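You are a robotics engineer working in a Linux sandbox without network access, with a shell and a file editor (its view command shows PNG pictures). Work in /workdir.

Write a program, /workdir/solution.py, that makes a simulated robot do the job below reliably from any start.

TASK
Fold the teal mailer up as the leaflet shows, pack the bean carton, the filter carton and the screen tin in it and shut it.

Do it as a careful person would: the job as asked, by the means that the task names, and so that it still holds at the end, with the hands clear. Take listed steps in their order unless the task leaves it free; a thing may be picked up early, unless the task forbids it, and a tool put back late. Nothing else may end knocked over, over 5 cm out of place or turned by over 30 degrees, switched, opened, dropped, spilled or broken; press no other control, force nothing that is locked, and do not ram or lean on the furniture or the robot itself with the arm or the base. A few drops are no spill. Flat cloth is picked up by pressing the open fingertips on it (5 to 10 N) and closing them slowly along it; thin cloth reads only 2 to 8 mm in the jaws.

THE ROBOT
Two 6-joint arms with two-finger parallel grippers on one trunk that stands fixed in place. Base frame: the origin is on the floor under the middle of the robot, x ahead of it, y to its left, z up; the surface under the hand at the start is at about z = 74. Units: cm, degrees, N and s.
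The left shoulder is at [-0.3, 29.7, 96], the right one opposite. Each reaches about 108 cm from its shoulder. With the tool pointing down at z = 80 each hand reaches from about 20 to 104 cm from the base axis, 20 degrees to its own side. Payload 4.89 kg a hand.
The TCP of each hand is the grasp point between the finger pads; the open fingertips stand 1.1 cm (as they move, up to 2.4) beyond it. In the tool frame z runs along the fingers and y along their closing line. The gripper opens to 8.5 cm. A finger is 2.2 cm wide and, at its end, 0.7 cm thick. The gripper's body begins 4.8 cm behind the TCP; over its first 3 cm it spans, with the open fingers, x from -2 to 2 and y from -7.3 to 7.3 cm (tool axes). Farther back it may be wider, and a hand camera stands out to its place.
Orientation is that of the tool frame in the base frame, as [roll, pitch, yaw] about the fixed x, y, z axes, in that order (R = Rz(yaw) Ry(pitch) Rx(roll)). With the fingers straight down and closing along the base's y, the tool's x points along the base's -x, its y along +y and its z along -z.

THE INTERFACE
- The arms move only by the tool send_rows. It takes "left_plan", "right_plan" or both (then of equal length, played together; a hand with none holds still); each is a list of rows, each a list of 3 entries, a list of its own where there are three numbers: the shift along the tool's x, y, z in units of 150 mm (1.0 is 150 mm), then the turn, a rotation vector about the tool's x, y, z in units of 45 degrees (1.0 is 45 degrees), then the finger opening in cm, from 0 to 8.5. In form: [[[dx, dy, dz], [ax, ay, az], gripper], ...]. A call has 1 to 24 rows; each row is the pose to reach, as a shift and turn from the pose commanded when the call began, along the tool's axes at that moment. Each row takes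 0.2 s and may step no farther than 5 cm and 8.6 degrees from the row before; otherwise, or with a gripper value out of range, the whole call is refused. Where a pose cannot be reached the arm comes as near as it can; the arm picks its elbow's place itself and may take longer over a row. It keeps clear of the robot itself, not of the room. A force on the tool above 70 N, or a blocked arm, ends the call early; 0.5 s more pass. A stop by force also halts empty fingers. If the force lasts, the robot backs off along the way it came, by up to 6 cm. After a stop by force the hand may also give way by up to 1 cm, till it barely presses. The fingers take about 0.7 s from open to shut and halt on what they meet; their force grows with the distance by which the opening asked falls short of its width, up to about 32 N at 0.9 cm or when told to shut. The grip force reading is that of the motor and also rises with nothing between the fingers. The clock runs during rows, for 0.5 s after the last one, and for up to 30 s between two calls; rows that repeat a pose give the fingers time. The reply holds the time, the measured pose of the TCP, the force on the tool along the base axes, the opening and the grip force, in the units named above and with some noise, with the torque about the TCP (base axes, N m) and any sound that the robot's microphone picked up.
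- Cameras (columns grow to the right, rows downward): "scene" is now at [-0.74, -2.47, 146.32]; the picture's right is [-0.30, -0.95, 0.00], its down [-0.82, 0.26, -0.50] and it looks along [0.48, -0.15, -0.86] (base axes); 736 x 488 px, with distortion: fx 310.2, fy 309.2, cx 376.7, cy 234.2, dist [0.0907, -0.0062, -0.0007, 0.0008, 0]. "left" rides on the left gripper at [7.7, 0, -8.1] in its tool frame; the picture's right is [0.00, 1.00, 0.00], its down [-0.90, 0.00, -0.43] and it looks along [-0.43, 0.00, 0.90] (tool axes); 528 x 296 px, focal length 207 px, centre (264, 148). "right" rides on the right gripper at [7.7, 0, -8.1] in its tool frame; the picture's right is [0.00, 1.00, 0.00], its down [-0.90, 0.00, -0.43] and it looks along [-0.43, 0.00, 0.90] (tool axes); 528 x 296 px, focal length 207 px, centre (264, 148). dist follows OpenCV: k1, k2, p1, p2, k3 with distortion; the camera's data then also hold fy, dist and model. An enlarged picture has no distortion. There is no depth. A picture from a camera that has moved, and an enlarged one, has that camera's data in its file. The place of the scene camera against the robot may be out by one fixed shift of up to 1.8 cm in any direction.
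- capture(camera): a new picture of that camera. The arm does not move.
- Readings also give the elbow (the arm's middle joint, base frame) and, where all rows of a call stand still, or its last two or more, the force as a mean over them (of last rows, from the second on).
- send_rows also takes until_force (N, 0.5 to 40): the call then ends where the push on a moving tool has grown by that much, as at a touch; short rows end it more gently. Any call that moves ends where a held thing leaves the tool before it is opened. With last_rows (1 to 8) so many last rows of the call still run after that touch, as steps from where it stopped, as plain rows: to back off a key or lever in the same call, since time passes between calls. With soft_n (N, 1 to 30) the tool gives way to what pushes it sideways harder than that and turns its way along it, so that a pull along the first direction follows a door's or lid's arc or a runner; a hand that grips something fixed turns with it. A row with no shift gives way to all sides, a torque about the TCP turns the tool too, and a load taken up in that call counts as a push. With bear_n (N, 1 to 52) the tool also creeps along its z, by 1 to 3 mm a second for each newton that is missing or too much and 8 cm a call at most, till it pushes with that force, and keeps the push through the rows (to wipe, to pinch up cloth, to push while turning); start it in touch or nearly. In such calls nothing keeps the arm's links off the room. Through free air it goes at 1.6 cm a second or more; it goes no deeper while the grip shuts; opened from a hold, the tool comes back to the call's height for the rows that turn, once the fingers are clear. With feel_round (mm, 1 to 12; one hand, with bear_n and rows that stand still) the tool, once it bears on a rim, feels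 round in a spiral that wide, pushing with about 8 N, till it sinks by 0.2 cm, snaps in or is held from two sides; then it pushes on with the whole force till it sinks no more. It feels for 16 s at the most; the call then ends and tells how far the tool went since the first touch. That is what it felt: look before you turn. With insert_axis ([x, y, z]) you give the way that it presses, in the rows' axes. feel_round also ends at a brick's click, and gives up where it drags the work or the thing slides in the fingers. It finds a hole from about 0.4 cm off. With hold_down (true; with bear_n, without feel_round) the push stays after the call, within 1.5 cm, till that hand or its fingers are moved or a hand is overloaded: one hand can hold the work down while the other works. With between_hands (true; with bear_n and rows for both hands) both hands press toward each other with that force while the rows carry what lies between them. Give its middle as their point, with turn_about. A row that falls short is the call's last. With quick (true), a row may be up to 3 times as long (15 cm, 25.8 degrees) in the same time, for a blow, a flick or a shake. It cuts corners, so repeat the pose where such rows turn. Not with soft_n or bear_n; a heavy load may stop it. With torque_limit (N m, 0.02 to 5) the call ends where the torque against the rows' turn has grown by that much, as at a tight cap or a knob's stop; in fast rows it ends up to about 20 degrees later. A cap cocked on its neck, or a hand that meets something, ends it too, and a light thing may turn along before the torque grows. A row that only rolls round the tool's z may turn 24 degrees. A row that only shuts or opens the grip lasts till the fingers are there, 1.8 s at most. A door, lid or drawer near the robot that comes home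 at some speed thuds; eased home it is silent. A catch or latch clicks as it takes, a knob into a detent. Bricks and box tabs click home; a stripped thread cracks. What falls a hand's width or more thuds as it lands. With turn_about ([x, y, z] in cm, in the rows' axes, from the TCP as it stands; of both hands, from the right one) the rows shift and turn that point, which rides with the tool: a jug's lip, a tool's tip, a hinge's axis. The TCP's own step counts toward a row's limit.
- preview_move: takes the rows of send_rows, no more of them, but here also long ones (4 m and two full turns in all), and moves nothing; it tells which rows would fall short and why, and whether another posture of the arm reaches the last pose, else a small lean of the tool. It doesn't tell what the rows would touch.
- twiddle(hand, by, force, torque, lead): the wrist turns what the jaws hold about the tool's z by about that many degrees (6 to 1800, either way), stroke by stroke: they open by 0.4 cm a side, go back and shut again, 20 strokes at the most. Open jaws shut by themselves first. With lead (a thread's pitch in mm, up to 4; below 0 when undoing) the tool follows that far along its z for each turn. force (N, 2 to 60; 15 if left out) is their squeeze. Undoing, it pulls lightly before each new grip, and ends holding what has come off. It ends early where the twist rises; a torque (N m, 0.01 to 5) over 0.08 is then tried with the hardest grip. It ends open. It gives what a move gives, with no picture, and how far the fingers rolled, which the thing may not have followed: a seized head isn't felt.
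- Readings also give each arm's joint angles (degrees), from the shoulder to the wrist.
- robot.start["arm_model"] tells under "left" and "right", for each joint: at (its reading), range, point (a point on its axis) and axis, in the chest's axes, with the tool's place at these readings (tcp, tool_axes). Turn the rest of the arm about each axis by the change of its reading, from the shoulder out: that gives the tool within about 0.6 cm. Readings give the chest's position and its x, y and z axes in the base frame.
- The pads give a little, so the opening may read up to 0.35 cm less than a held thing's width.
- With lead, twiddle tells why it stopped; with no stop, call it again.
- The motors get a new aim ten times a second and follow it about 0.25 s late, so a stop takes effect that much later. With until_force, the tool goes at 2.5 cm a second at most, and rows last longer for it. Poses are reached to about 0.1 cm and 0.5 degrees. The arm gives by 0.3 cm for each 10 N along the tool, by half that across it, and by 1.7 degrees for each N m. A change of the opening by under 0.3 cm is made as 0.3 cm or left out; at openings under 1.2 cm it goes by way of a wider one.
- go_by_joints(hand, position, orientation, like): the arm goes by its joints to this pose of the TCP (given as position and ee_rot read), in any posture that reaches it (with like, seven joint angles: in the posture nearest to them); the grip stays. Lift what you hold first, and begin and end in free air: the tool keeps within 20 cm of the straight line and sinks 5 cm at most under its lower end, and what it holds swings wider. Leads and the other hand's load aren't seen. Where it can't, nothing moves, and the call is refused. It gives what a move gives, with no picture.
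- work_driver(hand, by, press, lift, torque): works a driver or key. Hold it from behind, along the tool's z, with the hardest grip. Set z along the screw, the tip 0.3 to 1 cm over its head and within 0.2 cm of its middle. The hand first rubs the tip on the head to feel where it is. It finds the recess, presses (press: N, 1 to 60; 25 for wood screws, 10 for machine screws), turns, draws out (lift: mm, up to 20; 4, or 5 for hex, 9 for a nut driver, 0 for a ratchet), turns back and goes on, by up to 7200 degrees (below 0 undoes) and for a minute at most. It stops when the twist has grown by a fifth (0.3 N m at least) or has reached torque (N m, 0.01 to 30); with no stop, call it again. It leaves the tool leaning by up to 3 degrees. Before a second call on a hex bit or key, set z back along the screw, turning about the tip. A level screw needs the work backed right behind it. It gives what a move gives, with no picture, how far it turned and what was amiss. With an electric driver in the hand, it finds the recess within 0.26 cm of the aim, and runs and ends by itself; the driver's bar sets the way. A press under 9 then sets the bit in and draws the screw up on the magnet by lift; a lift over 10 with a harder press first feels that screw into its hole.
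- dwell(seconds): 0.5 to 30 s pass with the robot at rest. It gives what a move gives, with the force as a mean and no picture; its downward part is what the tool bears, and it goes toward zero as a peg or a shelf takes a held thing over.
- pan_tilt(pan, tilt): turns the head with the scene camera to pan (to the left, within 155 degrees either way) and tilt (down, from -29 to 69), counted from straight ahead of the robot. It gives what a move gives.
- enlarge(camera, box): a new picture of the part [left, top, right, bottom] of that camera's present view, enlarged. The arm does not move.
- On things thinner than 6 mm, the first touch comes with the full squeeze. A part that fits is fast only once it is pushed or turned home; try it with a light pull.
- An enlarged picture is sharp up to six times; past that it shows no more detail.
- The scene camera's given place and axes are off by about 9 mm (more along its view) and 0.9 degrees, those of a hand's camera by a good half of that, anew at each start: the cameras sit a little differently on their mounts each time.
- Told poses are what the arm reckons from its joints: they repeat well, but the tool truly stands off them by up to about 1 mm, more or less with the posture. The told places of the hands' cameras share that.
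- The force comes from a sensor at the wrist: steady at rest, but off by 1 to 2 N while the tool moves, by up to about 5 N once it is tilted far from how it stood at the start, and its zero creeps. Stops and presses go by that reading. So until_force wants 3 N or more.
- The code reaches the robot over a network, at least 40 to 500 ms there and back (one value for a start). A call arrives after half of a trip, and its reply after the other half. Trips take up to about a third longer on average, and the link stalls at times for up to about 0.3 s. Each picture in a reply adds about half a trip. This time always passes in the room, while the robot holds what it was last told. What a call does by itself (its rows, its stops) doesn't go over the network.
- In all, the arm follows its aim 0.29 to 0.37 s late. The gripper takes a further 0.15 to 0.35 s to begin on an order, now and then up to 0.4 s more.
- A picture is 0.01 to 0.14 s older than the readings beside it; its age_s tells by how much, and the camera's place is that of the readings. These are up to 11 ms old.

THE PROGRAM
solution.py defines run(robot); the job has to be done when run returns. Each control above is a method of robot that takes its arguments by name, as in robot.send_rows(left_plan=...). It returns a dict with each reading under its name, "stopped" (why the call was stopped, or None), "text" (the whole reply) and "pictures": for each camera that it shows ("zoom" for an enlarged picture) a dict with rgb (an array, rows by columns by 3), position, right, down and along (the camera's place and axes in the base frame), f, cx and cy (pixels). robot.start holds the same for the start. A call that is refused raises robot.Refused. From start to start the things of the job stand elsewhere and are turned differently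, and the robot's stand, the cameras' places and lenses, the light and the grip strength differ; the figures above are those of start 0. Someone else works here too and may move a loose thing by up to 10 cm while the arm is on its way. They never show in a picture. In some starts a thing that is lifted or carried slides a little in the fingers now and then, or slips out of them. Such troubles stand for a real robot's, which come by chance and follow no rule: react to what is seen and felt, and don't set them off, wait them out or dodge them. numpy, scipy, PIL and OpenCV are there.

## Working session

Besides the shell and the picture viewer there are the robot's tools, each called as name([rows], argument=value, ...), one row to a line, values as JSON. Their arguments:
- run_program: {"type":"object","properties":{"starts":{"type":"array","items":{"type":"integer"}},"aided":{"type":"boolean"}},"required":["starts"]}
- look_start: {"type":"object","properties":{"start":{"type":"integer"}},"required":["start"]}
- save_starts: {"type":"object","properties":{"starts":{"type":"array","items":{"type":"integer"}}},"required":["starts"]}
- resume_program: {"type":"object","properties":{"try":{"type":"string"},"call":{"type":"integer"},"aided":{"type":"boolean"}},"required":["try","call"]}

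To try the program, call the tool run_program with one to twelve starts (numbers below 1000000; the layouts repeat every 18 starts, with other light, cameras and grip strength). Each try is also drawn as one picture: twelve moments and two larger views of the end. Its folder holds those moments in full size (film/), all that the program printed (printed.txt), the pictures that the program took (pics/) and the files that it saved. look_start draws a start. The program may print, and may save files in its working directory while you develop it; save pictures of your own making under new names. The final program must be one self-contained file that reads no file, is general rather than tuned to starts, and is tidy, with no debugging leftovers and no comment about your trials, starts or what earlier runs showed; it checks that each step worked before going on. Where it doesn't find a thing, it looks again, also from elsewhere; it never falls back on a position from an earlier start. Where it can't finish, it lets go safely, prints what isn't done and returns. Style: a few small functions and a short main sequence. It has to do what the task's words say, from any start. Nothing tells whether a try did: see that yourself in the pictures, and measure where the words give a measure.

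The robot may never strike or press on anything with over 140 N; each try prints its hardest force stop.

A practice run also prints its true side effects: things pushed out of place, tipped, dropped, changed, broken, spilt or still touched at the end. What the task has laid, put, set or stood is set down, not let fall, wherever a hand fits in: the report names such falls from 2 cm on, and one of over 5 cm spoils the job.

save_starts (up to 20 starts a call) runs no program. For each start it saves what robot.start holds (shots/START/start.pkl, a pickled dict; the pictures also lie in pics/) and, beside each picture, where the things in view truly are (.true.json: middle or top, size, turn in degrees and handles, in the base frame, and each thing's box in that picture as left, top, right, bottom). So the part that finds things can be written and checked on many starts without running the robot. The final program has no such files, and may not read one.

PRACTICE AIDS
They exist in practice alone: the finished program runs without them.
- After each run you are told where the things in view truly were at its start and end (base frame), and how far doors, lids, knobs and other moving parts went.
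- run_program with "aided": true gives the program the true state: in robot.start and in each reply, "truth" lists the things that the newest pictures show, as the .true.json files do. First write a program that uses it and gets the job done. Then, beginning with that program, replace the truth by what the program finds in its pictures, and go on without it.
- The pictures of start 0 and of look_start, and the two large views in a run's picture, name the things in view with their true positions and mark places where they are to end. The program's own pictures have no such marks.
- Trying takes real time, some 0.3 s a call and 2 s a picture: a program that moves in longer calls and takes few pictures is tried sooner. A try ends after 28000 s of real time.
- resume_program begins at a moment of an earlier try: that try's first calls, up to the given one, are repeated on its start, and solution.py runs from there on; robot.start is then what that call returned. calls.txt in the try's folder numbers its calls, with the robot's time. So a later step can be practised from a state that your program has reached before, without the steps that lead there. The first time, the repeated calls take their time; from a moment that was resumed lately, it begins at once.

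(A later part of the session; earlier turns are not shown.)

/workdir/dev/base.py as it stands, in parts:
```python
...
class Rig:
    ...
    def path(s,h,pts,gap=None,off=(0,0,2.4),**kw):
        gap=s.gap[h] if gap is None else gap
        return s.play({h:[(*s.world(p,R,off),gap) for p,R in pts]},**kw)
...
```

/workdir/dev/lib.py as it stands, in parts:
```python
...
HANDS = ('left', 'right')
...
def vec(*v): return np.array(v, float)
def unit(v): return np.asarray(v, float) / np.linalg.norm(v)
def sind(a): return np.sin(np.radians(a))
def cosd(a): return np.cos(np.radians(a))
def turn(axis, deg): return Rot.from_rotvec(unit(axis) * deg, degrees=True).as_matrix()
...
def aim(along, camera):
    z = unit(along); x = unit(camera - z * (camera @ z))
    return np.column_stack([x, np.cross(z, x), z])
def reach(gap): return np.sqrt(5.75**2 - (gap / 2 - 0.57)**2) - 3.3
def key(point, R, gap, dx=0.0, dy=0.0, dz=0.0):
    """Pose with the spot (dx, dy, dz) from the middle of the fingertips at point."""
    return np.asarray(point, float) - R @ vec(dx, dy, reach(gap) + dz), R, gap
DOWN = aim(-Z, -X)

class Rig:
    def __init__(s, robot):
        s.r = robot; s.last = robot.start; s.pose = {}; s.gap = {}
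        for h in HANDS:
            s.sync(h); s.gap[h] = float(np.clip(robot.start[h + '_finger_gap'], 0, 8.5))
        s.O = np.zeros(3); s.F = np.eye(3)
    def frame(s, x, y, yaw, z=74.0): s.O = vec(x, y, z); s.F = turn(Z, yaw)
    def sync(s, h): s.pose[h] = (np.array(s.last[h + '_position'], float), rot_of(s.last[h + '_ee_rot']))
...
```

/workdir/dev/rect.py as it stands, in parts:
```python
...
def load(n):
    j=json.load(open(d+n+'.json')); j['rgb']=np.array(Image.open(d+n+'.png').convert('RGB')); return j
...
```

run_program(starts=[6,9,14], aided=true)

```text
start 6: the program ran to its end; ended at 170 s after 31 calls; force stops 0; side effects: gift box is still touched; picture: runs/015_start6/film.png
truly, at the start (base frame, cm): teal mailer middle [45.7, 12.1, 74.1], turned -103.0 degrees; bean carton middle [38.2, -25.0, 74.9], turned -144.0 degrees; teal mailer inside top [46.1, 12.0, 74.3], turned -103.0 degrees; filter carton middle [56.9, -13.8, 74.8], turned -25.0 degrees; screen tin middle [51.8, -31.6, 74.8], turned 41.0 degrees; brew glass middle [60.1, -43.5, 79.0], turned -90.0 degrees; teal mailer back wall middle [55.0, 10.0, 74.1], turned to -0.0 degrees (shut 90.0, open 0.0); teal mailer left back ear middle [57.5, 21.9, 74.1], turned to 0.0 degrees (shut 90.0, open 0.0); teal mailer lid middle [64.2, 8.0, 74.1], turned to -0.0 degrees (shut 90.0, open 0.0); teal mailer left outer wall middle [48.6, 25.3, 74.1], turned to -0.0 degrees (shut 90.0, open 0.0); teal mailer left lid wing middle [66.6, 19.2, 74.1], turned to 0.0 degrees (shut 90.0, open 0.0); coffee flask middle [50.1, -43.6, 77.9], turned -90.0 degrees; teal mailer right back ear middle [52.2, -1.8, 74.1], turned to 0.0 degrees (shut 90.0, open 0.0); teal mailer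 left wall top middle [49.5, 29.2, 74.1], turned to 0.0 degrees (shut 90.0, open 0.0); water tank middle [60.1, -52.7, 79.6], turned -90.0 degrees; teal mailer front wall middle [36.4, 14.2, 74.1], turned to 0.0 degrees (shut 90.0, open 0.0)
truly, at the end (base frame, cm): teal mailer middle [45.6, 12.1, 74.1], turned -102.0 degrees; bean carton middle [38.2, -25.0, 74.9], turned -144.0 degrees; teal mailer inside top [46.0, 12.0, 74.3], turned -102.0 degrees; filter carton middle [56.9, -13.8, 74.8], turned -25.0 degrees; screen tin middle [51.8, -31.6, 74.8], turned 41.0 degrees; teal mailer front wall middle [39.3, 13.4, 77.7], turned to 82.0 degrees (shut 90.0, open 0.0); teal mailer back wall middle [54.9, 10.1, 74.1], turned to 0.0 degrees (shut 90.0, open 0.0); teal mailer right front ear middle [36.8, 1.6, 77.6], turned to -1.0 degrees (shut 90.0, open 0.0); teal mailer left outer wall middle [48.4, 25.3, 74.2], turned to 0.0 degrees (shut 90.0, open 0.0); teal mailer left back ear middle [57.3, 22.0, 74.2], turned to 0.0 degrees (shut 90.0, open 0.0); teal mailer left front ear middle [41.8, 25.3, 77.6], turned to -1.0 degrees (shut 90.0, open 0.0); teal mailer left wall top middle [49.2, 29.2, 74.2], turned to -0.0 degrees (shut 90.0, open 0.0); teal mailer right outer wall middle [42.8, -1.1, 74.1], turned to 0.0 degrees (shut 90.0, open 0.0); teal mailer right back ear middle [52.3, -1.7, 74.2], turned to 0.0 degrees (shut 90.0, open 0.0); teal mailer lid middle [64.1, 8.2, 74.2], turned to -0.0 degrees (shut 90.0, open 0.0); teal mailer right wall top middle [42.0, -5.0, 74.2], turned to -0.0 degrees (shut 90.0, open 0.0)
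truly, parts that move: teal mailer back wall turns from 90 (shut) to 0 (open) degrees: -0 at the start, -0 to -0 on the way, 0 at the end; teal mailer left back ear turns from 90 (shut) to 0 (open) degrees: 0 at the start, 0 to 0 on the way, 0 at the end; teal mailer lid turns from 90 (shut) to 0 (open) degrees: -0 at the start, -0 to -0 on the way, -0 at the end; teal mailer left outer wall turns from 90 (shut) to 0 (open) degrees: -0 at the start, -0 to 0.1 on the way, 0 at the end; teal mailer left lid wing turns from 90 (shut) to 0 (open) degrees: 0 at the start, 0 to 0 on the way, 0 at the end; teal mailer right back ear turns from 90 (shut) to 0 (open) degrees: 0 at the start, 0 to 0 on the way, 0 at the end; teal mailer left wall top turns from 90 (shut) to 0 (open) degrees: 0 at the start, 0 to 0 on the way, -0 at the end; teal mailer front wall turns from 90 (shut) to 0 (open) degrees: 0 at the start, 0 to 137.9 on the way, 82 at the end
hold l t 8.7 tip [1.59 2.98 0.84] F [ 4.31  0.89 13.8 ] gap 8.55 |  @[45.7, 12.1, 74.1] -103.0 0
B at [-14.26  -8.58   8.  ] A [-13.8  -2.    0. ]
table r t 11.9 tip [-15.15  -5.22   0.  ] F [0.81 0.49 1.4 ] gap 5.04 |  @[45.6, 12.1, 74.1] -103.0 0
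edge r t 13.3 tip [-14.55  -5.24   0.01] F [-0.46  1.12 -0.2 ] gap 5.04 |  @[45.6, 12.1, 74.1] -103.0 0
[-13.22  -2.02   0.02]
lifted r t 15.6 tip [-14.13  -5.22   2.33] F [-8.72 -0.89 -1.4 ] gap 5.01 | fw=19 @[45.6, 12.1, 74.1] -103.0 0
rolled r t 17.3 tip [-14.11  -5.08   1.75] F [-9.4  0.7  0.5] gap 5.01 | fw=18 @[45.6, 12.1, 74.1] -103.0 0
handed r t 19.0 tip [-14.06  -5.3    1.73] F [-8.3  -0.07  0.1 ] gap 5.04 | fw=18 @[45.7, 12.1, 74.1] -102.0 0
level r t 20.7 tip [-13.96  -5.26   1.11] F [-11.89  -4.49   1.  ] gap 5.01 | fw=17 @[45.7, 12.1, 74.1] -102.0 0
top 90 5 r t 30.1 tip [-7.15 -5.32  5.44] F [-1.97  2.32 -0.1 ] gap 5.04 | fw=89 @[45.7, 12.1, 74.1] -102.0 0
  rest r t 32.8 tip [-12.25  -5.38   2.44] F [0.75 1.2  0.4 ] gap 5.01 | fw=50 @[45.7, 12.1, 74.1] -102.0 0
top 90 10 r t 45.9 tip [-7.14 -5.32  5.34] F [-2.16  1.35 -1.3 ] gap 5.04 | fw=89 @[45.7, 12.1, 74.1] -102.0 0
  rest r t 48.6 tip [-12.25  -5.36   2.48] F [1.27 0.7  0.1 ] gap 5.01 | fw=51 @[45.7, 12.1, 74.1] -102.0 0
top 90 30 r t 81.7 tip [-7.13 -5.37  5.33] F [-2.06  1.37 -1.4 ] gap 5.04 | fw=89 @[45.6, 12.1, 74.1] -102.0 0
  rest r t 84.3 tip [-12.25  -5.37   2.47] F [1.34 0.41 0.1 ] gap 5.01 | fw=51 @[45.6, 12.1, 74.1] -102.0 0
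top 110 0 r t 87.1 tip [-5.27 -5.34  5.09] F [-2.32  1.62 -0.1 ] gap 5.04 | fw=109 @[45.6, 12.1, 74.1] -102.0 0
  rest r t 90.0 tip [-11.46  -5.38   3.33] F [ 1.47  0.75 -0.4 ] gap 5.01 | fw=57 @[45.6, 12.1, 74.1] -102.0 0
top 110 30 r t 123.2 tip [-5.16 -5.33  5.06] F [-1.84  1.32  0.2 ] gap 5.04 | fw=110 @[45.6, 12.1, 74.1] -102.0 0
  rest r t 126.2 tip [-11.48  -5.39   3.32] F [ 1.78  0.72 -0.6 ] gap 5.01 | fw=64 @[45.6, 12.1, 74.1] -102.0 0
top 140 0 r t 129.3 tip [-2.95 -5.27  3.66] F [-4.66  1.08  4.1 ] gap 5.04 | fw=137 lfe=-4 rfe=-4 @[45.6, 12.1, 74.1] -102.0 0
  rest r t 132.6 tip [-10.31  -5.35   4.27] F [1.08 0.66 0.4 ] gap 5.01 | fw=72 lfe=-1 rfe=-1 @[45.6, 12.1, 74.1] -102.0 0
top 140 30 r t 166.2 tip [-2.88 -5.3   3.59] F [-3.31  0.57  3.1 ] gap 5.04 | fw=138 lfe=-6 rfe=-6 @[45.6, 12.1, 74.1] -102.0 0
  rest r t 169.5 tip [-10.34  -5.39   4.28] F [ 1.25  0.8  -0.3 ] gap 5.04 | fw=82 lfe=-1 rfe=-1 @[45.6, 12.1, 74.1] -102.0 0

start 9: the program ran to its end; ended at 138 s after 27 calls; force stops 0; side effects: gift box is still touched; picture: runs/015_start9/film.png
truly, at the start (base frame, cm): teal mailer middle [37.0, 11.6, 74.1], turned -82.0 degrees; bean carton middle [50.0, -21.1, 74.9], turned 169.0 degrees; teal mailer inside top [37.4, 11.7, 74.3], turned -82.0 degrees; filter carton middle [47.6, -30.1, 74.8], turned 164.0 degrees; screen tin middle [34.4, -24.4, 74.8], turned -154.0 degrees; brew glass middle [60.1, -38.5, 79.0], turned -90.0 degrees; water tank middle [60.1, -47.7, 79.6], turned -90.0 degrees; glass rack middle [60.1, -43.1, 75.7], turned -90.0 degrees; coffee flask middle [50.1, -38.6, 77.9], turned -90.0 degrees; teal mailer lid middle [55.7, 14.4, 74.1], turned to -0.0 degrees (shut 90.0, open 0.0); teal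 mailer back wall middle [46.4, 13.0, 74.1], turned to -0.0 degrees (shut 90.0, open 0.0); teal mailer left lid wing middle [54.0, 25.7, 74.1], turned to 0.0 degrees (shut 90.0, open 0.0); teal mailer tuck flap middle [64.6, 15.7, 74.1], turned to -0.0 degrees (shut 90.0, open 0.0); drip sieve middle [50.1, -48.1, 74.7], turned -90.0 degrees; teal mailer left back ear middle [44.5, 25.0, 74.1], turned to 0.0 degrees (shut 90.0, open 0.0); teal mailer right lid wing middle [57.4, 3.1, 74.1], turned to 0.0 degrees (shut 90.0, open 0.0)
truly, at the end (base frame, cm): teal mailer middle [37.0, 11.5, 74.1], turned -81.0 degrees; bean carton middle [50.0, -21.1, 74.9], turned 169.0 degrees; teal mailer inside top [37.4, 11.6, 74.3], turned -81.0 degrees; filter carton middle [47.6, -30.1, 74.8], turned 164.0 degrees; screen tin middle [34.4, -24.4, 74.8], turned -154.0 degrees; teal mailer front wall middle [30.5, 10.4, 77.7], turned to 78.8 degrees (shut 90.0, open 0.0); teal mailer back wall middle [46.4, 13.1, 74.1], turned to 0.0 degrees (shut 90.0, open 0.0); teal mailer right front ear middle [32.5, -1.5, 77.6], turned to 0.1 degrees (shut 90.0, open 0.0); teal mailer left outer wall middle [34.8, 24.8, 74.2], turned to 0.0 degrees (shut 90.0, open 0.0); teal mailer left back ear middle [44.3, 25.0, 74.2], turned to 0.0 degrees (shut 90.0, open 0.0); teal mailer left front ear middle [28.5, 22.4, 77.6], turned to 0.0 degrees (shut 90.0, open 0.0); teal mailer left wall top middle [34.1, 28.8, 74.2], turned to -0.0 degrees (shut 90.0, open 0.0); teal mailer right outer wall middle [39.2, -1.8, 74.2], turned to 0.0 degrees (shut 90.0, open 0.0); teal mailer right back ear middle [48.2, 1.1, 74.2], turned to 0.0 degrees (shut 90.0, open 0.0); teal mailer lid middle [55.7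, 14.6, 74.2], turned to -0.0 degrees (shut 90.0, open 0.0); teal mailer right wall top middle [39.8, -5.7, 74.2], turned to -0.0 degrees (shut 90.0, open 0.0)
truly, parts that move: teal mailer lid turns from 90 (shut) to 0 (open) degrees: -0 at the start, -0 to -0 on the way, -0 at the end; teal mailer back wall turns from 90 (shut) to 0 (open) degrees: -0 at the start, -0 to -0 on the way, 0 at the end; teal mailer left lid wing turns from 90 (shut) to 0 (open) degrees: 0 at the start, 0 to 0 on the way, 0 at the end; teal mailer tuck flap turns from 90 (shut) to 0 (open) degrees: -0 at the start, -0 to -0 on the way, -0 at the end; teal mailer left back ear turns from 90 (shut) to 0 (open) degrees: 0 at the start, 0 to 0 on the way, 0 at the end; teal mailer right lid wing turns from 90 (shut) to 0 (open) degrees: 0 at the start, 0 to 0 on the way, 0 at the end; teal mailer right front ear turns from 90 (shut) to 0 (open) degrees: -0 at the start, -0 to 0.1 on the way, 0.1 at the end; teal mailer front wall turns from 90 (shut) to 0 (open) degrees: -0 at the start, -0 to 132.9 on the way, 78.8 at the end
hold l t 9.8 tip [1.58 2.95 0.85] F [ 3.11  0.57 13.  ] gap 8.55 |  @[37.0, 11.6, 74.1] -82.0 0
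B at [-14.26  -8.58   8.  ] A [-13.8  -2.    0. ]
table r t 13.7 tip [-15.09  -5.23  -1.52] F [-0.4   0.06 -0.7 ] gap 5.01 |  @[37.0, 11.6, 74.1] -82.0 0
edge r t 15.2 tip [-14.46  -5.26  -1.53] F [-1.49  0.21 -1.1 ] gap 5.01 |  @[37.0, 11.6, 74.1] -82.0 0
[-13.14  -2.04  -1.53]
lifted r t 17.8 tip [-14.06  -5.28   0.78] F [-12.36  -0.99  -1.4 ] gap 5.01 | fw=18 @[37.0, 11.6, 74.1] -82.0 0
rolled r t 19.7 tip [-13.97  -5.18   0.17] F [-9.23  2.61 -0.6 ] gap 5.04 | fw=18 @[37.1, 11.6, 74.1] -81.0 0
handed r t 21.5 tip [-13.86  -5.38   0.18] F [-7.86  0.8  -1.3 ] gap 5.01 | fw=17 @[37.1, 11.5, 74.1] -81.0 0
level r t 23.4 tip [-13.79  -5.32  -0.43] F [-12.2   -2.02  -0.3 ] gap 5.01 | fw=17 @[37.1, 11.5, 74.1] -81.0 0
top 135 2 r t 31.3 tip [-3.14 -5.44  3.99] F [-2.21  0.82  2.4 ] gap 5.08 | fw=132 @[37.1, 11.5, 74.1] -81.0 0
  rest r t 34.5 tip [-10.56  -5.42   4.12] F [-0.67  0.3   0.2 ] gap 5.01 | fw=74 @[37.1, 11.5, 74.1] -81.0 0
top 135 5 r t 43.5 tip [-3.15 -5.43  3.88] F [-2.8   1.61  2.1 ] gap 5.04 | fw=132 @[37.1, 11.5, 74.1] -81.0 0
  rest r t 46.8 tip [-10.53  -5.43   4.16] F [-0.58  0.18  0.4 ] gap 5.01 | fw=78 @[37.1, 11.5, 74.1] -81.0 0
top 135 10 r t 60.6 tip [-3.16 -5.43  3.9 ] F [-3.37  0.47  1.6 ] gap 5.04 | fw=133 @[37.0, 11.5, 74.1] -81.0 0
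  rest r t 63.9 tip [-10.6   -5.43   4.15] F [-0.73 -0.2   0.2 ] gap 5.04 | fw=79 @[37.0, 11.5, 74.1] -81.0 0
top 135 30 r t 97.6 tip [-3.16 -5.45  3.89] F [-2.91  0.11  1.4 ] gap 5.04 | fw=133 @[37.0, 11.5, 74.1] -81.0 0
  rest r t 101.0 tip [-10.53  -5.38   4.15] F [-0.72  0.61 -0.4 ] gap 5.04 | fw=79 @[37.0, 11.5, 74.1] -81.0 0
top 135 30 r t 134.8 tip [-3.15 -5.46  3.91] F [-3.17  0.45  1.5 ] gap 5.04 | fw=133 @[37.0, 11.5, 74.1] -81.0 0
  rest r t 138.2 tip [-10.55  -5.39   4.14] F [-0.96 -0.37  0.  ] gap 5.04 | fw=79 @[37.0, 11.5, 74.1] -81.0 0

start 14: the program ran to its end; ended at 30 s after 23 calls; force stops 0; side effects: gift box flap is still touched; gift box right side is still touched; picture: runs/015_start14/film.png
truly, at the start (base frame, cm): teal mailer middle [45.3, 11.8, 74.1], turned -85.0 degrees; bean carton middle [70.0, -27.3, 74.9], turned 141.0 degrees; teal mailer inside top [45.7, 11.9, 74.3], turned -85.0 degrees; filter carton middle [58.4, -16.4, 74.8], turned 18.0 degrees; screen tin middle [48.2, -20.7, 74.8], turned 115.0 degrees; brew glass middle [65.1, -38.5, 79.0], turned -90.0 degrees; teal mailer left lid wing middle [63.1, 24.9, 74.1], turned to 0.0 degrees (shut 90.0, open 0.0); coffee flask middle [55.1, -38.6, 77.9], turned -90.0 degrees; water tank middle [65.1, -47.7, 79.6], turned -90.0 degrees; teal mailer left back ear middle [53.5, 24.8, 74.1], turned to 0.0 degrees (shut 90.0, open 0.0); teal mailer lid middle [64.1, 13.6, 74.1], turned to -0.0 degrees (shut 90.0, open 0.0); glass rack middle [65.1, -43.1, 75.7], turned -90.0 degrees; teal mailer tuck flap middle [73.1, 14.4, 74.1], turned to -0.0 degrees (shut 90.0, open 0.0); teal mailer back wall middle [54.8, 12.7, 74.1], turned to -0.0 degrees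 (shut 90.0, open 0.0); drip sieve middle [55.1, -48.1, 74.7], turned -90.0 degrees; flask funnel middle [45.1, -38.6, 74.8], turned -90.0 degrees
truly, at the end (base frame, cm): teal mailer middle [44.6, 12.1, 74.2], turned -83.0 degrees; teal mailer inside top [45.0, 12.1, 74.3], turned -83.0 degrees; filter carton middle [58.4, -16.4, 74.8], turned 18.0 degrees; screen tin middle [48.2, -20.7, 74.8], turned 115.0 degrees; teal mailer right wall top middle [46.7, -5.3, 74.1], turned to 1.5 degrees (shut 90.0, open 0.0); teal mailer right outer wall middle [46.2, -1.3, 74.1], turned to -0.1 degrees (shut 90.0, open 0.0); teal mailer tuck flap middle [51.4, 12.9, 94.6], turned to 5.0 degrees (shut 90.0, open 0.0); teal mailer right inner wall middle [47.2, -9.2, 74.2], turned to -0.0 degrees (shut 90.0, open 0.0); teal mailer right back ear middle [53.9, 1.0, 77.1], turned to 0.0 degrees (shut 90.0, open 0.0); teal mailer right front ear middle [36.7, -1.1, 74.2], turned to 0.0 degrees (shut 90.0, open 0.0); teal mailer lid middle [53.4, 13.1, 85.8], turned to 45.4 degrees (shut 90.0, open 0.0); teal mailer right lid wing middle [54.8, 1.8, 85.8], turned to 0.0 degrees (shut 90.0, open 0.0); teal mailer back wall middle [52.5, 13.0, 77.2], turned to 55.7 degrees (shut 90.0, open 0.0); teal mailer left lid wing middle [52.1, 24.5, 85.8], turned to 0.0 degrees (shut 90.0, open 0.0); teal mailer front wall middle [35.1, 10.9, 74.2], turned to 0.0 degrees (shut 90.0, open 0.0); teal mailer left back ear middle [51.0, 25.1, 77.1], turned to -0.0 degrees (shut 90.0, open 0.0)
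truly, parts that move: teal mailer left lid wing turns from 90 (shut) to 0 (open) degrees: 0 at the start, 0 to 0 on the way, 0 at the end; teal mailer left back ear turns from 90 (shut) to 0 (open) degrees: 0 at the start, 0 to 0 on the way, -0 at the end; teal mailer lid turns from 90 (shut) to 0 (open) degrees: -0 at the start, -0 to 45.7 on the way, 45.4 at the end; teal mailer tuck flap turns from 90 (shut) to 0 (open) degrees: -0 at the start, -0 to 12 on the way, 5 at the end; teal mailer back wall turns from 90 (shut) to 0 (open) degrees: -0 at the start, -0 to 55.7 on the way, 55.7 at the end; teal mailer left outer wall turns from 90 (shut) to 0 (open) degrees: -0 at the start, -0 to -0 on the way, -0 at the end; teal mailer left wall top turns from 90 (shut) to 0 (open) degrees: 0 at the start, 0 to 0 on the way, 0 at the end; teal mailer right wall top turns from 90 (shut) to 0 (open) degrees: 0 at the start, 0 to 1.5 on the way, 1.5 at the end
hold r t 7.4 tip [  0.04 -15.79   0.79] F [-0.09 -5.61 12.3 ] gap 8.56 | rwt=1 @[45.3, 11.8, 74.2] -85.0 0
B at [32.26  0.58  8.  ] A [31.8 -6.   0. ]
table l t 11.1 tip [33.07 -2.78  0.  ] F [0.63 0.35 0.2 ] gap 5.04 | rwt=1 @[45.3, 12.0, 74.2] -85.0 0
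edge l t 12.3 tip [32.62 -2.75  0.  ] F [-0.96  0.49  1.  ] gap 5.04 | rwt=1 @[45.1, 12.0, 74.2] -84.0 0
[31.31 -5.97 -0.  ]
lifted l t 14.5 tip [32.39 -2.72  2.39] F [ 5.14  1.36 -0.5 ] gap 4.99 | bw=3 l=4 rwt=1 tf=1 @[45.1, 12.1, 74.2] -84.0 0
rolled l t 16.0 tip [32.36 -2.8   1.84] F [ 6.1   0.87 -0.4 ] gap 5.04 | bw=3 l=4 rwt=1 tf=1 @[45.1, 12.1, 74.2] -84.0 0
handed l t 17.6 tip [32.29 -2.62  1.7 ] F [ 3.65  0.38 -0.4 ] gap 5.04 | bw=2 l=4 rwt=1 tf=1 @[45.0, 12.1, 74.2] -84.0 0
level l t 19.3 tip [32.15 -2.72  1.2 ] F [6.2  1.97 0.  ] gap 4.99 | bw=2 l=4 rwt=1 tf=1 @[45.0, 12.1, 74.2] -84.0 0
a 10 l t 20.3 tip [31.62 -2.64  2.23] F [15.96  3.42  1.9 ] gap 5.04 | l=8 rwt=1 tf=8 @[44.7, 12.1, 74.1] -83.0 0
a 15 l t 21.2 tip [31.02 -2.69  4.32] F [12.72  2.    2.1 ] gap 5.09 | bw=1 l=13 rwt=1 tf=10 @[44.6, 12.1, 74.1] -83.0 0
LOOK bw=1 l=13 rwt=1 tf=10 @[44.6, 12.1, 74.1] -83.0 0
a 22 l t 22.3 tip [29.99 -2.74  7.06] F [10.08  0.42  3.3 ] gap 5.12 | bw=4 l=18 rwt=1 tf=12 @[44.6, 12.1, 74.1] -83.0 0
a 30 l t 23.3 tip [28.09 -2.74 10.02] F [4.88 0.68 1.5 ] gap 5.09 | bw=6 l=28 rwt=1 tf=10 @[44.6, 12.1, 74.2] -83.0 0
a 40 l t 24.4 tip [25.22 -2.78 13.28] F [ 0.89 -0.18 -1.2 ] gap 5.04 | bw=14 l=32 rwt=1 tf=7 @[44.6, 12.1, 74.2] -83.0 0
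LOOK bw=14 l=32 rwt=1 tf=7 @[44.6, 12.1, 74.2] -83.0 0
a 50 l t 25.9 tip [21.97 -2.72 16.23] F [ 1.34 -0.72 -0.7 ] gap 5.04 | bw=22 l=35 rwt=1 tf=7 @[44.6, 12.1, 74.2] -83.0 0
a 60 l t 27.1 tip [18.29 -2.69 18.71] F [ 1.35 -0.62 -1.4 ] gap 5.04 | bw=30 l=39 rwt=1 tf=5 @[44.6, 12.1, 74.2] -83.0 0
a 75 l t 28.2 tip [12.83 -2.73 20.98] F [ 1.37 -0.42 -0.6 ] gap 5.04 | bw=42 l=43 rwt=1 tf=5 @[44.6, 12.1, 74.2] -83.0 0
a 90 l t 29.3 tip [ 7.04 -2.69 21.78] F [ 1.18 -0.3  -0.8 ] gap 5.04 | bw=56 l=46 rwt=2 tf=5 @[44.6, 12.1, 74.2] -83.0 0
LOOK bw=56 l=45 rwt=2 tf=5 @[44.6, 12.1, 74.2] -83.0 0
```

```bash
cd /workdir; cat > dev/geo.py <<'EOF'
import pickle,json,sys
sys.path.insert(0,'/workdir/dev')
from lib import *
from PIL import Image, ImageDraw
def mirror(p): return [(x,-y) for x,y in p]
def sym(p): return p+mirror(p)[::-1]
EAR=[(6.2,9.5),(12.9,9.5),(12.8,12.3),(11.3,14.8),(6.2,14.8)]
WING=[(13.5,8.7),(23.9,8.7),(21.6,14.8),(18.3,14.9),(16.6,14),(15.4,12.85),(14.4,11.6),(13.7,10)]
# name: parent, hinge point, outward, outline
P={'floor':(None,(0,0),X,sym([(-5.9,9.8),(5.9,9.8)])),'fw':('floor',(-5.9,0),-X,sym([(-5.9,9.5),(-13.1,9.5)])),'bw':('floor',(5.9,0),X,sym([(5.9,9.5),(13.2,9.5)])),
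   'l':('bw',(13.2,0),X,sym([(13.2,8.7),(24.67,8.7)])),'tf':('l',(24.67,0),X,sym([(24.67,8),(30,8),(31.1,6.5)]))}
for n,s in (('l',1),('r',-1)):
    f=(lambda p:p) if s>0 else mirror
    P[n+'fe']=('fw',(0,9.5*s),s*Y,f([(-x,y) for x,y in EAR])); P[n+'be']=('bw',(0,9.5*s),s*Y,f(EAR)); P[n+'lw']=('l',(0,8.7*s),s*Y,f(WING))
    P[n+'ow']=('floor',(0,9.8*s),s*Y,f([(-6,9.8),(6,9.8),(6,17.14),(-6,17.14)]))
    P[n+'wt']=(n+'ow',(0,17.14*s),s*Y,f([(-5.55,17.14),(5.55,17.14),(5.55,17.8),(-5.55,17.8)]))
    P[n+'iw']=(n+'wt',(0,17.8*s),s*Y,f([(-5.55,17.8),(5.55,17.8),(5.25,24.7),(-5.25,24.7)]))
def frames(A):
    T={'floor':(np.eye(3),np.zeros(3))}
    for n,(p,h,u,_) in P.items():
        if p:
            R=turn(np.cross(u,Z),A.get(n,0)); H=vec(*h,0.15); Rp,tp=T[p]; T[n]=(Rp@R,Rp@(H-R@H)+tp)
    return T
def plates(A): return {n:np.array([R@vec(x,y,0.15)+t for x,y in P[n][3]]) for n,(R,t) in frames(A).items()}
def box(x0,x1,y0,y1,z0,z1): return np.array([[x,y,z] for x in (x0,x1) for y in (y0,y1) for z in (z0,z1)],float)
def link(a,b,w,r):
    a,b=np.array(a),np.array(b); d=(b-a)/np.linalg.norm(b-a); n=np.array([-d[1],d[0]])
    return np.array([[x,*(e+s*r*n)] for x in (-w,w) for e in (a-.4*d,b+.4*d) for s in (-1,1)])
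def gripper(gap):
    t=reach(gap); h=gap/2; th=np.radians(-7.4+45.8*(1-gap/8.5)); D=(3.06+3.18*np.cos(th),-8.35+3.18*np.sin(th)); J=(h+2.55,t-5.1)
    one={'pad':box(-1.1,1.1,h,h+.8,t-3.75,t),'fol':box(-1.1,1.1,h+.8,h+1.5,t-5,t-.7),'heel':link((h+1.2,t-4.3),J,1.35,.6),'spr':link((1.32,-7.75),(h+.75,t-4.45),1.95,.6),'cpl':link(D,J,1.1,.6),'drv':link((3.06,-8.35),D,.9,.6)}
    G={k+s:v*vec(1,m,1) for k,v in one.items() for s,m in (('+',1),('-',-1))}
    G.update(palm=box(-2.2,2.2,-3,3,-9,-6.3),base=box(-3.6,3.6,-3.6,3.6,-28,-8.6),small=box(-5.7,-3.5,-2,2,-11.5,-7.5),cam=box(3.5,9.2,-2.1,2.1,-11,-7.3))
    return G
def fill(c,step=.35):
    o=c[0]; e=[c[4]-o,c[2]-o,c[1]-o]; g=np.meshgrid(*[np.linspace(0,1,int(np.linalg.norm(v)/step)+2) for v in e],indexing='ij')
    m=np.zeros(g[0].shape,bool)
    for a in g: m|=(a==0)|(a==1)
    return o+sum(a[m][:,None]*v for a,v in zip(g,e))
_c={}
def cloud(k):
    g=round(k[2],1)
    if g not in _c: _c[g]={n:fill(c,.7 if n=='base' else .3) for n,c in gripper(g).items()}
    return {n:c@k[1].T+k[0] for n,c in _c[g].items()}
def pdist(q,poly):
    poly=np.array(poly); a=poly; b=np.roll(poly,-1,0); e=b-a; d=q[:,None,:2]-a
    t=np.clip((d*e).sum(-1)/(e*e).sum(-1),0,1); D=np.linalg.norm(d-t[...,None]*e,axis=-1).min(1)
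    cr=e[:,0]*d[...,1]-e[:,1]*d[...,0]; D[(cr>=0).all(1)|(cr<=0).all(1)]=0
    return np.hypot(D,q[:,2]-0.15)-0.15
def near(k,A,lim=0.8,other=None):
    out=[]; C=cloud(k)
    for n,(R,t) in frames(A).items():
        d=[(pdist((c-t)@R,P[n][3]).min(),g) for g,c in C.items()]
        out+=[f'{n}/{g}:{v:.1f}' for v,g in sorted(d)[:3] if v<lim]
    z=min((c[:,2].min(),g) for g,c in C.items())
    if z[0]<1.5: out.append(f'table/{z[1]}:{z[0]:.1f}')
    if other is not None:
        from scipy.spatial import cKDTree
        O=cloud(other); T=cKDTree(np.vstack(list(O.values()))); d=min((T.query(c[::3])[0].min(),g) for g,c in C.items()); out.append(f'other/{d[1]}:{d[0]:.1f}')
    return ' '.join(out)
def hull_faces(c): return [c[list(f)] for f in ((0,1,3,2),(4,5,7,6),(0,1,5,4),(2,3,7,6),(0,2,6,4),(1,3,7,5))]
def draw(A,keys,views=((-60,25),(0,0),(90,0),(0,90)),size=360,scale=8.5,c=(0,0,9)):
    im=Image.new('RGB',(size*len(views),size),'white'); d=ImageDraw.Draw(im,'RGBA')
    F=[(p,(20,140,130,150)) for p in plates(A).values()]
    for k,col in zip(keys,((200,60,60,90),(60,60,200,90))):
        F+=[(f@k[1].T+k[0],col) for b in gripper(k[2]).values() for f in hull_faces(b)]
    for i,(az,el) in enumerate(views):
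        v=turn(Z,az)@turn(Y,el)@X; r=turn(Z,az)@-Y; u=np.cross(r,v)
        for f,col in sorted(F,key=lambda f:-(f[0].mean(0)@v)):
            q=f-vec(*c); d.polygon([(np.clip(size/2+scale*p@r,0,size)+size*i,size/2-scale*p@u) for p in q],fill=col,outline=(0,0,0,160))
    return im
def sheet(ims,out):
    W=Image.new('RGB',(ims[0].width,sum(i.height for i in ims)))
    for n,i in enumerate(ims): W.paste(i,(0,n*i.height))
    W.save(out)
# arm
S0=pickle.load(open('/workdir/shots/0/start.pkl','rb')); AM=S0['arm_model']; IDX=[0,1,3,4,5,6]
def fk(h,q):
    m=AM[h]; R=np.eye(3); t=vec(0,0,96); pts=[]; axs=[]
    for j,a in zip(IDX,q):
        p=np.array(m['point'][j]); ax=np.array(m['axis'][j]); pts.append(R@p+t); axs.append(R@unit(ax))
        Q=turn(ax,a-m['at'][j]); t=R@(p-Q@p)+t; R=R@Q
    return R@m['tcp']+t,R@np.array(m['tool_axes']).T,np.array(pts),np.array(axs)
def ik(h,p,R,q=None):
    q=np.array([AM[h]['at'][j] for j in IDX]) if q is None else q.copy()
    for _ in range(200):
        c,C,pts,axs=fk(h,q); e=np.r_[(p-c)/30,Rot.from_matrix(R@C.T).as_rotvec()]
        n=np.linalg.norm(e)
        if n<1e-3: break
        J=np.vstack([np.cross(axs,c-pts).T/30,axs.T]); q+=np.degrees(np.linalg.solve(J.T@J+1e-3*np.eye(6),J.T@e*min(1,.2/n)))
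    return q,n<1e-2
def layouts():
    out=[]
    for n in range(18):
        t=json.load(open(f'/workdir/shots/{n}/pics/000_scene.true.json')); t=t['things'] if isinstance(t,dict) else t
        m=[th for th in t if th['name']=='teal mailer'][0]; out.append((vec(*m['centre'][:2],74),turn(Z,m['yaw']+90)))
    return out
def reachable(h,k,name=''):
    rows=[]
    for n,(O,F) in enumerate(layouts()):
        q,ok=ik(h,O+F@k[0],F@k[1]); q[5]=(q[5]+180)%360-180; rows.append([*q,ok,np.linalg.norm((O+F@k[0]-24.2*(F@k[1])[:,2])[:2]-AM[h]['point'][0][:2])])
    r=np.array(rows); rg=np.array([AM[h]['range'][j] for j in IDX])
    bad=[n for n in range(18) if not r[n,6] or (r[n,:6]<rg[:,0]+3).any() or (r[n,:6]>rg[:,1]-3).any()]
    print(f'{name:22s}',h[0],' '.join(f'{a:.0f}..{b:.0f}' for a,b in zip(r[:,:6].min(0),r[:,:6].max(0))),f'wrist r {r[:,7].min():.0f}({r[:,7].argmin()})..{r[:,7].max():.0f}','BAD' if bad else '',*bad)
EOF
cat > /tmp/t1.py <<'EOF'
import sys; sys.path.insert(0,'/workdir/dev')
from geo import *
def lean(d,deg): return -Z*cosd(deg)-unit(d)*sind(deg)
for h in HANDS:
    s=1 if h=='left' else -1
    reachable(h,key((-3,0,.3),aim(lean(-X,30),-X),8.5),'floor hold front')
    reachable(h,key((-3,0,.3),aim(lean(-X,30),X),8.5),'floor hold front camup')
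    reachable(h,key((2.5,0,.3),aim(lean(X,35),-X),8.5),'floor hold back')
    reachable(h,key((32,3*s,0),DOWN,5),'tuck end')
    reachable(h,key((25,11*s,0),DOWN,5),'wing root')
    reachable(h,key((12,0,3),aim(lean(X,45),-X),2),'back push')
    reachable(h,key((12,0,3),aim(lean(X,45),X),2),'back push cam back')
    reachable(h,key((-15,-5*s,0),DOWN,5),'front edge')
    reachable(h,key((-12,-5*s,3),aim(lean(-X,20),-X),5),'front push')
    reachable(h,key((0,16*s,.5),aim(lean(s*Y,30),s*Y),8.5),'side hold')
    reachable(h,key((-7.5,13*s,3),aim(lean(s*Y,60),Z),0),'ear front')
    reachable(h,key((-7.5,13*s,3),DOWN,0),'ear front vertical')
    reachable(h,key((7.5,13*s,3),aim(lean(s*Y,60),Z),0),'ear back')
    reachable(h,key((7.5,13*s,3),aim(lean(s*Y,50),-Z),0),'ear back camdown')
    reachable(h,key((-5.9,5*s,4),aim(lean(s*Y,30),s*Y),0),'clamp')
    reachable(h,key((0,25*s,1),aim(lean(s*Y,25),-X),0),'chain')
    reachable(h,key((0,7*s,3),aim(lean(-X,10),-X),5),'roll')
EOF
python3 /tmp/t1.py
```

```text
floor hold front       l -26..50 32..183 113..180 165..384 67..117 -47..64 wrist r 16(4)..57 BAD 4 13 16
floor hold front camup l -26..50 32..183 113..180 165..383 67..117 -172..162 wrist r 16(4)..57 BAD 4 13 16
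floor hold back        l -1..32 26..49 78..123 94..116 67..98 -12..37 wrist r 49(4)..73 
tuck end               l -5..28 35..62 51..107 113..141 90..90 -14..33 wrist r 60(2)..85 
wing root              l -11..21 26..49 77..123 127..150 90..90 -23..31 wrist r 50(2)..75 
back push              l -3..30 35..66 39..101 62..92 66..98 -8..27 wrist r 60(2)..85 
back push cam back     l -3..30 35..66 39..101 62..92 66..98 -178..176 wrist r 60(2)..85 BAD 0 4 6 7 8 11 13 15 16
front edge             l -2..52 -18..36 104..175 140..166 90..90 -27..69 wrist r 18(4)..62 BAD 4 13
front push             l -27..57 -3..35 105..191 146..205 74..109 -50..73 wrist r 13(4)..61 BAD 4 13 16
side hold              l -50..10 4..30 130..169 128..189 60..75 -153..-60 wrist r 22(2)..46 BAD 2 9
ear front              l -99..2 9..60 129..177 96..245 30..84 3..124 wrist r 15(2)..43 BAD 2 9 10 17
ear front vertical     l -30..34 -20..18 129..166 146..153 90..90 -55..51 wrist r 22(2)..46 BAD 2 7
ear back               l -53..-6 18..45 110..152 92..204 30..61 19..111 wrist r 30(2)..55 
ear back camdown       l -49..-2 11..36 115..155 102..194 40..64 -155..-67 wrist r 29(2)..55 
clamp                  l -35..28 -21..25 134..171 121..184 60..75 -152..-41 wrist r 20(2)..44 BAD 2 7 9
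chain                  l -68..-4 -12..23 124..165 124..177 65..79 -66..15 wrist r 23(2)..49 BAD 2
roll                   l -15..36 2..26 119..159 151..171 84..98 -40..53 wrist r 28(4)..53 
floor hold front       r 34..69 36..55 72..136 125..201 95..120 10..95 wrist r 41(1)..77 
floor hold front camup r 34..69 36..55 72..136 125..201 95..120 -170..-85 wrist r 41(1)..77 
floor hold back        r 26..45 37..118 -64..104 23..116 57..86 6..66 wrist r 61(0)..96 BAD 11
tuck end               r 16..39 41..105 -37..94 68..135 89..90 4..58 wrist r 67(0)..107 BAD 3 5 11 16
wing root              r 14..36 31..95 -16..113 80..145 90..90 -0..60 wrist r 56(0)..97 BAD 3 5 11
back push              r 19..41 43..121 -74..86 8..93 52..85 4..51 wrist r 69(0)..108 BAD 2 3 5 7 8 10 11 12 14 16
back push cam back     r 19..41 43..118 -66..86 12..93 52..86 -176..-129 wrist r 69(0)..108 BAD 1 2 3 5 7 8 10 11 12 14 16
front edge             r 40..69 22..58 60..132 118..154 90..90 16..94 wrist r 45(1)..82 
front push             r 43..73 22..59 54..139 111..178 96..110 16..98 wrist r 41(1)..83 
side hold              r -4..53 27..46 92..159 128..211 60..84 -114..-11 wrist r 28(0)..68 
ear front              r -17..62 27..94 101..163 108..295 30..87 37..178 wrist r 18(0)..62 BAD 0 4
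ear front vertical     r 14..63 12..40 89..138 129..150 90..90 -3..88 wrist r 41(0)..69 
ear back               r -10..39 36..57 71..158 98..242 30..68 47..166 wrist r 26(0)..76 
ear back camdown       r -6..41 32..54 74..158 108..224 40..72 -123..-16 wrist r 28(0)..76 
clamp                  r 7..61 18..43 93..146 133..195 60..88 -101..-3 wrist r 36(0)..67 
chain                  r -12..50 17..43 90..172 123..196 65..84 -31..76 wrist r 21(0)..69 BAD 0
roll                   r 22..61 21..49 76..128 132..160 91..100 3..86 wrist r 47(0)..75 
```

```bash
cd /workdir; python3 - <<'EOF'
s=open('dev/lib.py').read()
s=s.replace("DOWN = aim(-Z, -X)\n",'''DOWN = aim(-Z, -X)
def lean(way, deg, camera=-X): return aim(-Z * cosd(deg) - unit(way) * sind(deg), camera)
def against(point, normal, R, gap, finger=0):
    """Pose with a fingertip (0: both, shut) touching the plane through point."""
    lo, hi = (-0.8, 1.5) if finger == 0 else (0.4, 1.1)
    ends = [(-0.8, 0), (0.8, 0), (-1.5, -0.7), (1.5, -0.7)] if finger == 0 else [(-0.4, 0), (0.4, 0), (1.1 * finger, -0.7)]
    depth = max(-normal @ R @ vec(x, y, z) for x in (-1.1, 1.1) for y, z in ends)
    return key(point + depth * normal, R, gap, dy=finger * (gap / 2 + 0.4))
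''')
open('dev/lib.py','w').write(s)
EOF
cat > dev/ops.py <<'EOF'

SIDE = {'left': 1, 'right': -1}
class Flap:
    """An edge of the flat blank that swings up about a crease."""
    def __init__(s, hinge, out, spot, normal, gap, first):
        s.H = vec(*hinge, 0.15); s.axis = np.cross(out, Z); s.spot = vec(*spot, 0); s.u = unit(normal); s.w = np.cross(s.u, Z)
        s.gap = gap; s.R0 = aim(-Z, -np.sign(s.u[0]) * s.u); s.face = np.sign(s.u[0]) * 1.1
        s.first = first * np.sign(s.w[1]); s.half = gap / 2 + 0.8; s.radius = (s.spot - s.H) @ out
    def pose(s, a, slant, depth=0.0, inset=0.0, roll=0.0, yaw=0.0, on=0):
        """a: swing; slant: lean of the fingers from the card's normal; depth: tips past the edge; on: which finger (1 first, -1 second)."""
        R = turn(s.w, -slant) @ turn(Z, -yaw * s.first) @ turn(s.u, -roll * s.first) @ s.R0
        b = min(slant, 90)
        point = s.spot + on * s.first * s.half * s.w - inset * s.u - depth * (Z * cosd(b) + s.u * sind(b))
        p, R, gap = key(point, R, s.gap, s.face, on * s.first * s.half * np.sign(s.R0[:, 1] @ s.w))
        Q = turn(s.axis, a)
        return s.H + Q @ (p - s.H), Q @ R, gap
def front_flap(): return Flap((-5.9, 0), -X, (-13.1, -5.3), -X, 5.0, 1)
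def lid_flap(): return Flap((5.9, 0), X, (22.65, 11.95), (0.937, 0.35, 0), 3.6, -1)
def floor_hold_a(): return key((2.5, 3.0, 0.3), lean(X, 35), 8.5, -1.1)
def floor_hold_b(): return key((-3.3, 0.0, 0.3), lean(-X, 14), 7.0, 1.1)
def back_push(a, r=5.7):
    n = vec(sind(a), 0, -cosd(a))
    return against(vec(5.9 + r * cosd(a), 5.0, 0.15 + r * sind(a)) + 0.15 * n, n, lean(X, 52, Y), 0)
def clamp_pose(s, gap=0.0): return key((-5.9, 4.5 * s, 4.3), lean(s * Y, 25, s * Y), 0)[:2] + (gap,)
def ear_push(s, k, e):
    n = vec(k * cosd(e), s * sind(e), 0); d = vec(-k * sind(e), s * cosd(e), 0)
    tilt = np.interp(e, [20, 90], [33, 0]) if k > 0 else 0
    r = np.interp(e, [10, 60], [4.6, 3.6]) if k > 0 else 3.6
    return against(vec(5.9 * k, 9.5 * s, 4.0) + r * d + 0.15 * n, n, lean(s * Y, tilt), 4.5, -s)
EOF
cat > /tmp/t2.py <<'EOF'
import sys; sys.path.insert(0,'/workdir/dev')
from geo import *
exec(open('/workdir/dev/ops.py').read())
f=lid_flap(); hb=floor_hold_b(); ims=[]
print('hold b',near(hb,dict(fw=87)))
for a,sl,dp in ((0,0,0),(8,8,0),(8,8,1.2),(20,35,1.6),(45,65,1.6),(90,110,1.6),(110,125,1.6)):
    k=f.pose(a,sl,dp); A=dict(fw=87,bw=a); print('lid',a,near(k,A,other=hb)); 
    if a in(0,110): ims.append(draw(A,[k,hb],c=(8,3,9))); reachable('left',k)
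for a,l in ((55,0),(90,0),(110,-10),(130,-40),(146,-65)):
    k=back_push(a); A=dict(fw=87,bw=a,l=l); print('back',a,near(k,A,other=hb),'|| hold',near(hb,A)); reachable('left',k)
ims.append(draw(A,[k,hb],c=(2,3,9)))
c=clamp_pose(-1); A=dict(fw=90,bw=87,l=-30); print('clamp',near(c,dict(A,rfe=87,rbe=87)))
for k_ in (1,-1):
    for e in (-15,0,20,45,70,90,120,146):
        k=ear_push(1,k_,e); B=dict(A,lfe=e if k_<0 else 0,lbe=e if k_>0 else 87); print('ear',k_,e,near(k,B,other=c))
        if k_==1 and e==0: ims.append(draw(B,[k,c],c=(2,5,9)))
sheet(ims,'/tmp/m.png')
EOF
python3 /tmp/t2.py
```

```text
hold b floor/pad+:0.0 floor/pad-:0.0 floor/fol+:0.7 fw/spr+:0.2 fw/spr-:0.2 fw/palm:0.3 table/pad+:0.3
lid 0 l/fol-:0.4 l/pad-:0.7 llw/pad+:-0.0 llw/pad-:-0.0 llw/fol+:0.4 table/pad+:0.0 other/cam:15.6
                       l -12..20 24..47 81..126 128..151 90..90 -4..51 wrist r 49(2)..73 
lid 8 l/fol-:0.4 l/pad-:0.7 llw/pad-:-0.0 llw/pad+:-0.0 llw/fol-:0.4 other/cam:15.6
lid 8 l/fol-:0.0 l/pad-:0.7 llw/fol-:-0.1 llw/fol+:-0.1 llw/pad-:-0.1 table/pad+:1.0 other/cam:15.5
lid 20 l/fol-:0.1 l/pad-:0.7 llw/pad-:-0.1 llw/pad+:-0.1 llw/fol-:-0.0 other/cam:18.0
lid 45 l/fol-:0.1 l/pad-:0.6 tf/heel-:0.3 tf/cpl-:0.4 llw/pad-:-0.0 llw/pad+:-0.0 llw/fol+:0.0 other/cam:18.1
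lid 90 l/pad-:0.1 l/fol-:0.2 llw/pad+:-0.0 llw/pad-:0.0 llw/fol+:0.2 other/pad-:9.4
lid 110 l/pad-:0.1 l/fol-:0.4 llw/pad-:-0.0 llw/pad+:-0.0 llw/fol-:0.4 other/fol-:5.8
                       l -24..15 -17..18 105..140 101..123 67..88 -51..22 wrist r 33(2)..57 
back 55 bw/fol-:0.0 bw/pad-:0.5 l/drv-:-0.1 l/cpl-:-0.1 l/heel-:-0.1 other/fol-:10.4 || hold floor/pad+:0.0 floor/pad-:0.0 floor/fol+:0.7 fw/spr+:0.2 fw/spr-:0.2 fw/palm:0.3 table/pad+:0.3
                       l -7..26 35..65 43..103 57..86 65..102 -100..-69 wrist r 59(2)..83 
back 90 bw/pad-:-0.0 bw/fol-:0.1 bw/pad+:0.5 l/fol-:0.1 l/pad-:0.7 other/fol-:6.4 || hold floor/pad+:0.0 floor/pad-:0.0 floor/fol+:0.7 fw/spr+:0.2 fw/spr-:0.2 fw/palm:0.3 table/pad+:0.3
                       l -6..26 29..58 54..108 61..86 64..103 -100..-68 wrist r 55(2)..80 
back 110 bw/pad-:-0.0 bw/pad+:0.2 bw/fol-:0.5 l/fol-:0.4 l/pad-:0.7 other/fol-:5.0 || hold floor/pad+:0.0 floor/pad-:0.0 floor/fol+:0.7 fw/spr+:0.2 fw/spr-:0.2 fw/palm:0.3 table/pad+:0.3
                       l -6..26 28..55 60..112 64..88 63..103 -101..-67 wrist r 53(2)..78 
back 130 bw/pad+:-0.0 bw/pad-:0.0 bw/fol+:0.7 l/fol-:0.6 l/pad-:0.7 other/pad-:3.2 || hold floor/pad+:0.0 floor/pad-:0.0 floor/fol+:0.7 fw/spr+:0.2 fw/spr-:0.2 fw/palm:0.3 l/small:-0.0 table/pad+:0.3
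                       l -6..27 27..53 65..115 68..91 63..104 -101..-66 wrist r 52(2)..76 
back 146 bw/pad+:-0.0 bw/pad-:0.2 bw/fol+:0.4 other/pad-:2.2 || hold floor/pad+:0.0 floor/pad-:0.0 floor/fol+:0.7 fw/spr+:0.2 fw/spr-:0.2 fw/palm:0.3 l/small:-0.1 table/pad+:0.3
                       l -6..27 28..53 68..117 70..93 62..104 -101..-66 wrist r 51(2)..75 
clamp fw/pad+:-0.1 fw/pad-:-0.1 fw/spr+:-0.0
ear 1 -15 lbe/pad-:-0.1 lbe/fol-:-0.1 llw/cpl-:-0.1 llw/heel-:0.3 table/pad+:0.9 other/fol-:20.6
ear 1 0 lbe/pad-:-0.1 lbe/fol-:-0.1 llw/cpl-:0.4 llw/heel-:0.7 liw/pad+:0.8 table/pad+:0.9 other/fol-:20.4
ear 1 20 lbe/fol-:-0.1 lbe/pad-:-0.1 liw/pad+:0.6 table/pad+:0.9 other/fol-:19.7
ear 1 45 lbe/fol-:-0.1 lbe/pad-:0.1 other/cpl-:18.0
ear 1 70 lbe/fol-:-0.1 lbe/pad-:0.5 other/cpl-:14.4
ear 1 90 lbe/fol-:0.0 lbe/heel-:0.4 lbe/pad-:0.7 other/cpl-:11.4
ear 1 120 lbe/fol-:0.1 lbe/heel-:0.6 lbe/pad-:0.7 other/cpl-:9.9
ear 1 146 lbe/fol-:0.2 lbe/pad-:0.6 lbe/spr-:0.7 other/cpl-:8.8
ear -1 -15 lfe/pad-:-0.0 lfe/fol-:0.2 lfe/heel-:0.4 other/cpl-:12.1
ear -1 0 lfe/fol-:-0.0 lfe/pad-:-0.0 lfe/heel-:0.4 other/cpl-:12.6
ear -1 20 lfe/fol-:-0.0 lfe/pad-:0.2 lfe/heel-:0.6 other/cpl-:12.9
ear -1 45 lfe/fol-:0.0 lfe/pad-:0.5 other/cpl-:12.7
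ear -1 70 lfe/fol-:-0.0 lfe/pad-:0.7 other/cpl-:11.7
ear -1 90 lfe/fol-:-0.0 lfe/heel-:0.6 lfe/pad-:0.7 other/cpl-:10.3
ear -1 120 lfe/fol-:-0.0 lfe/heel-:0.5 lfe/pad-:0.6 other/cpl-:8.7
ear -1 146 lfe/fol-:-0.0 lfe/pad-:0.4 lfe/heel-:0.7 other/cpl-:7.0
```

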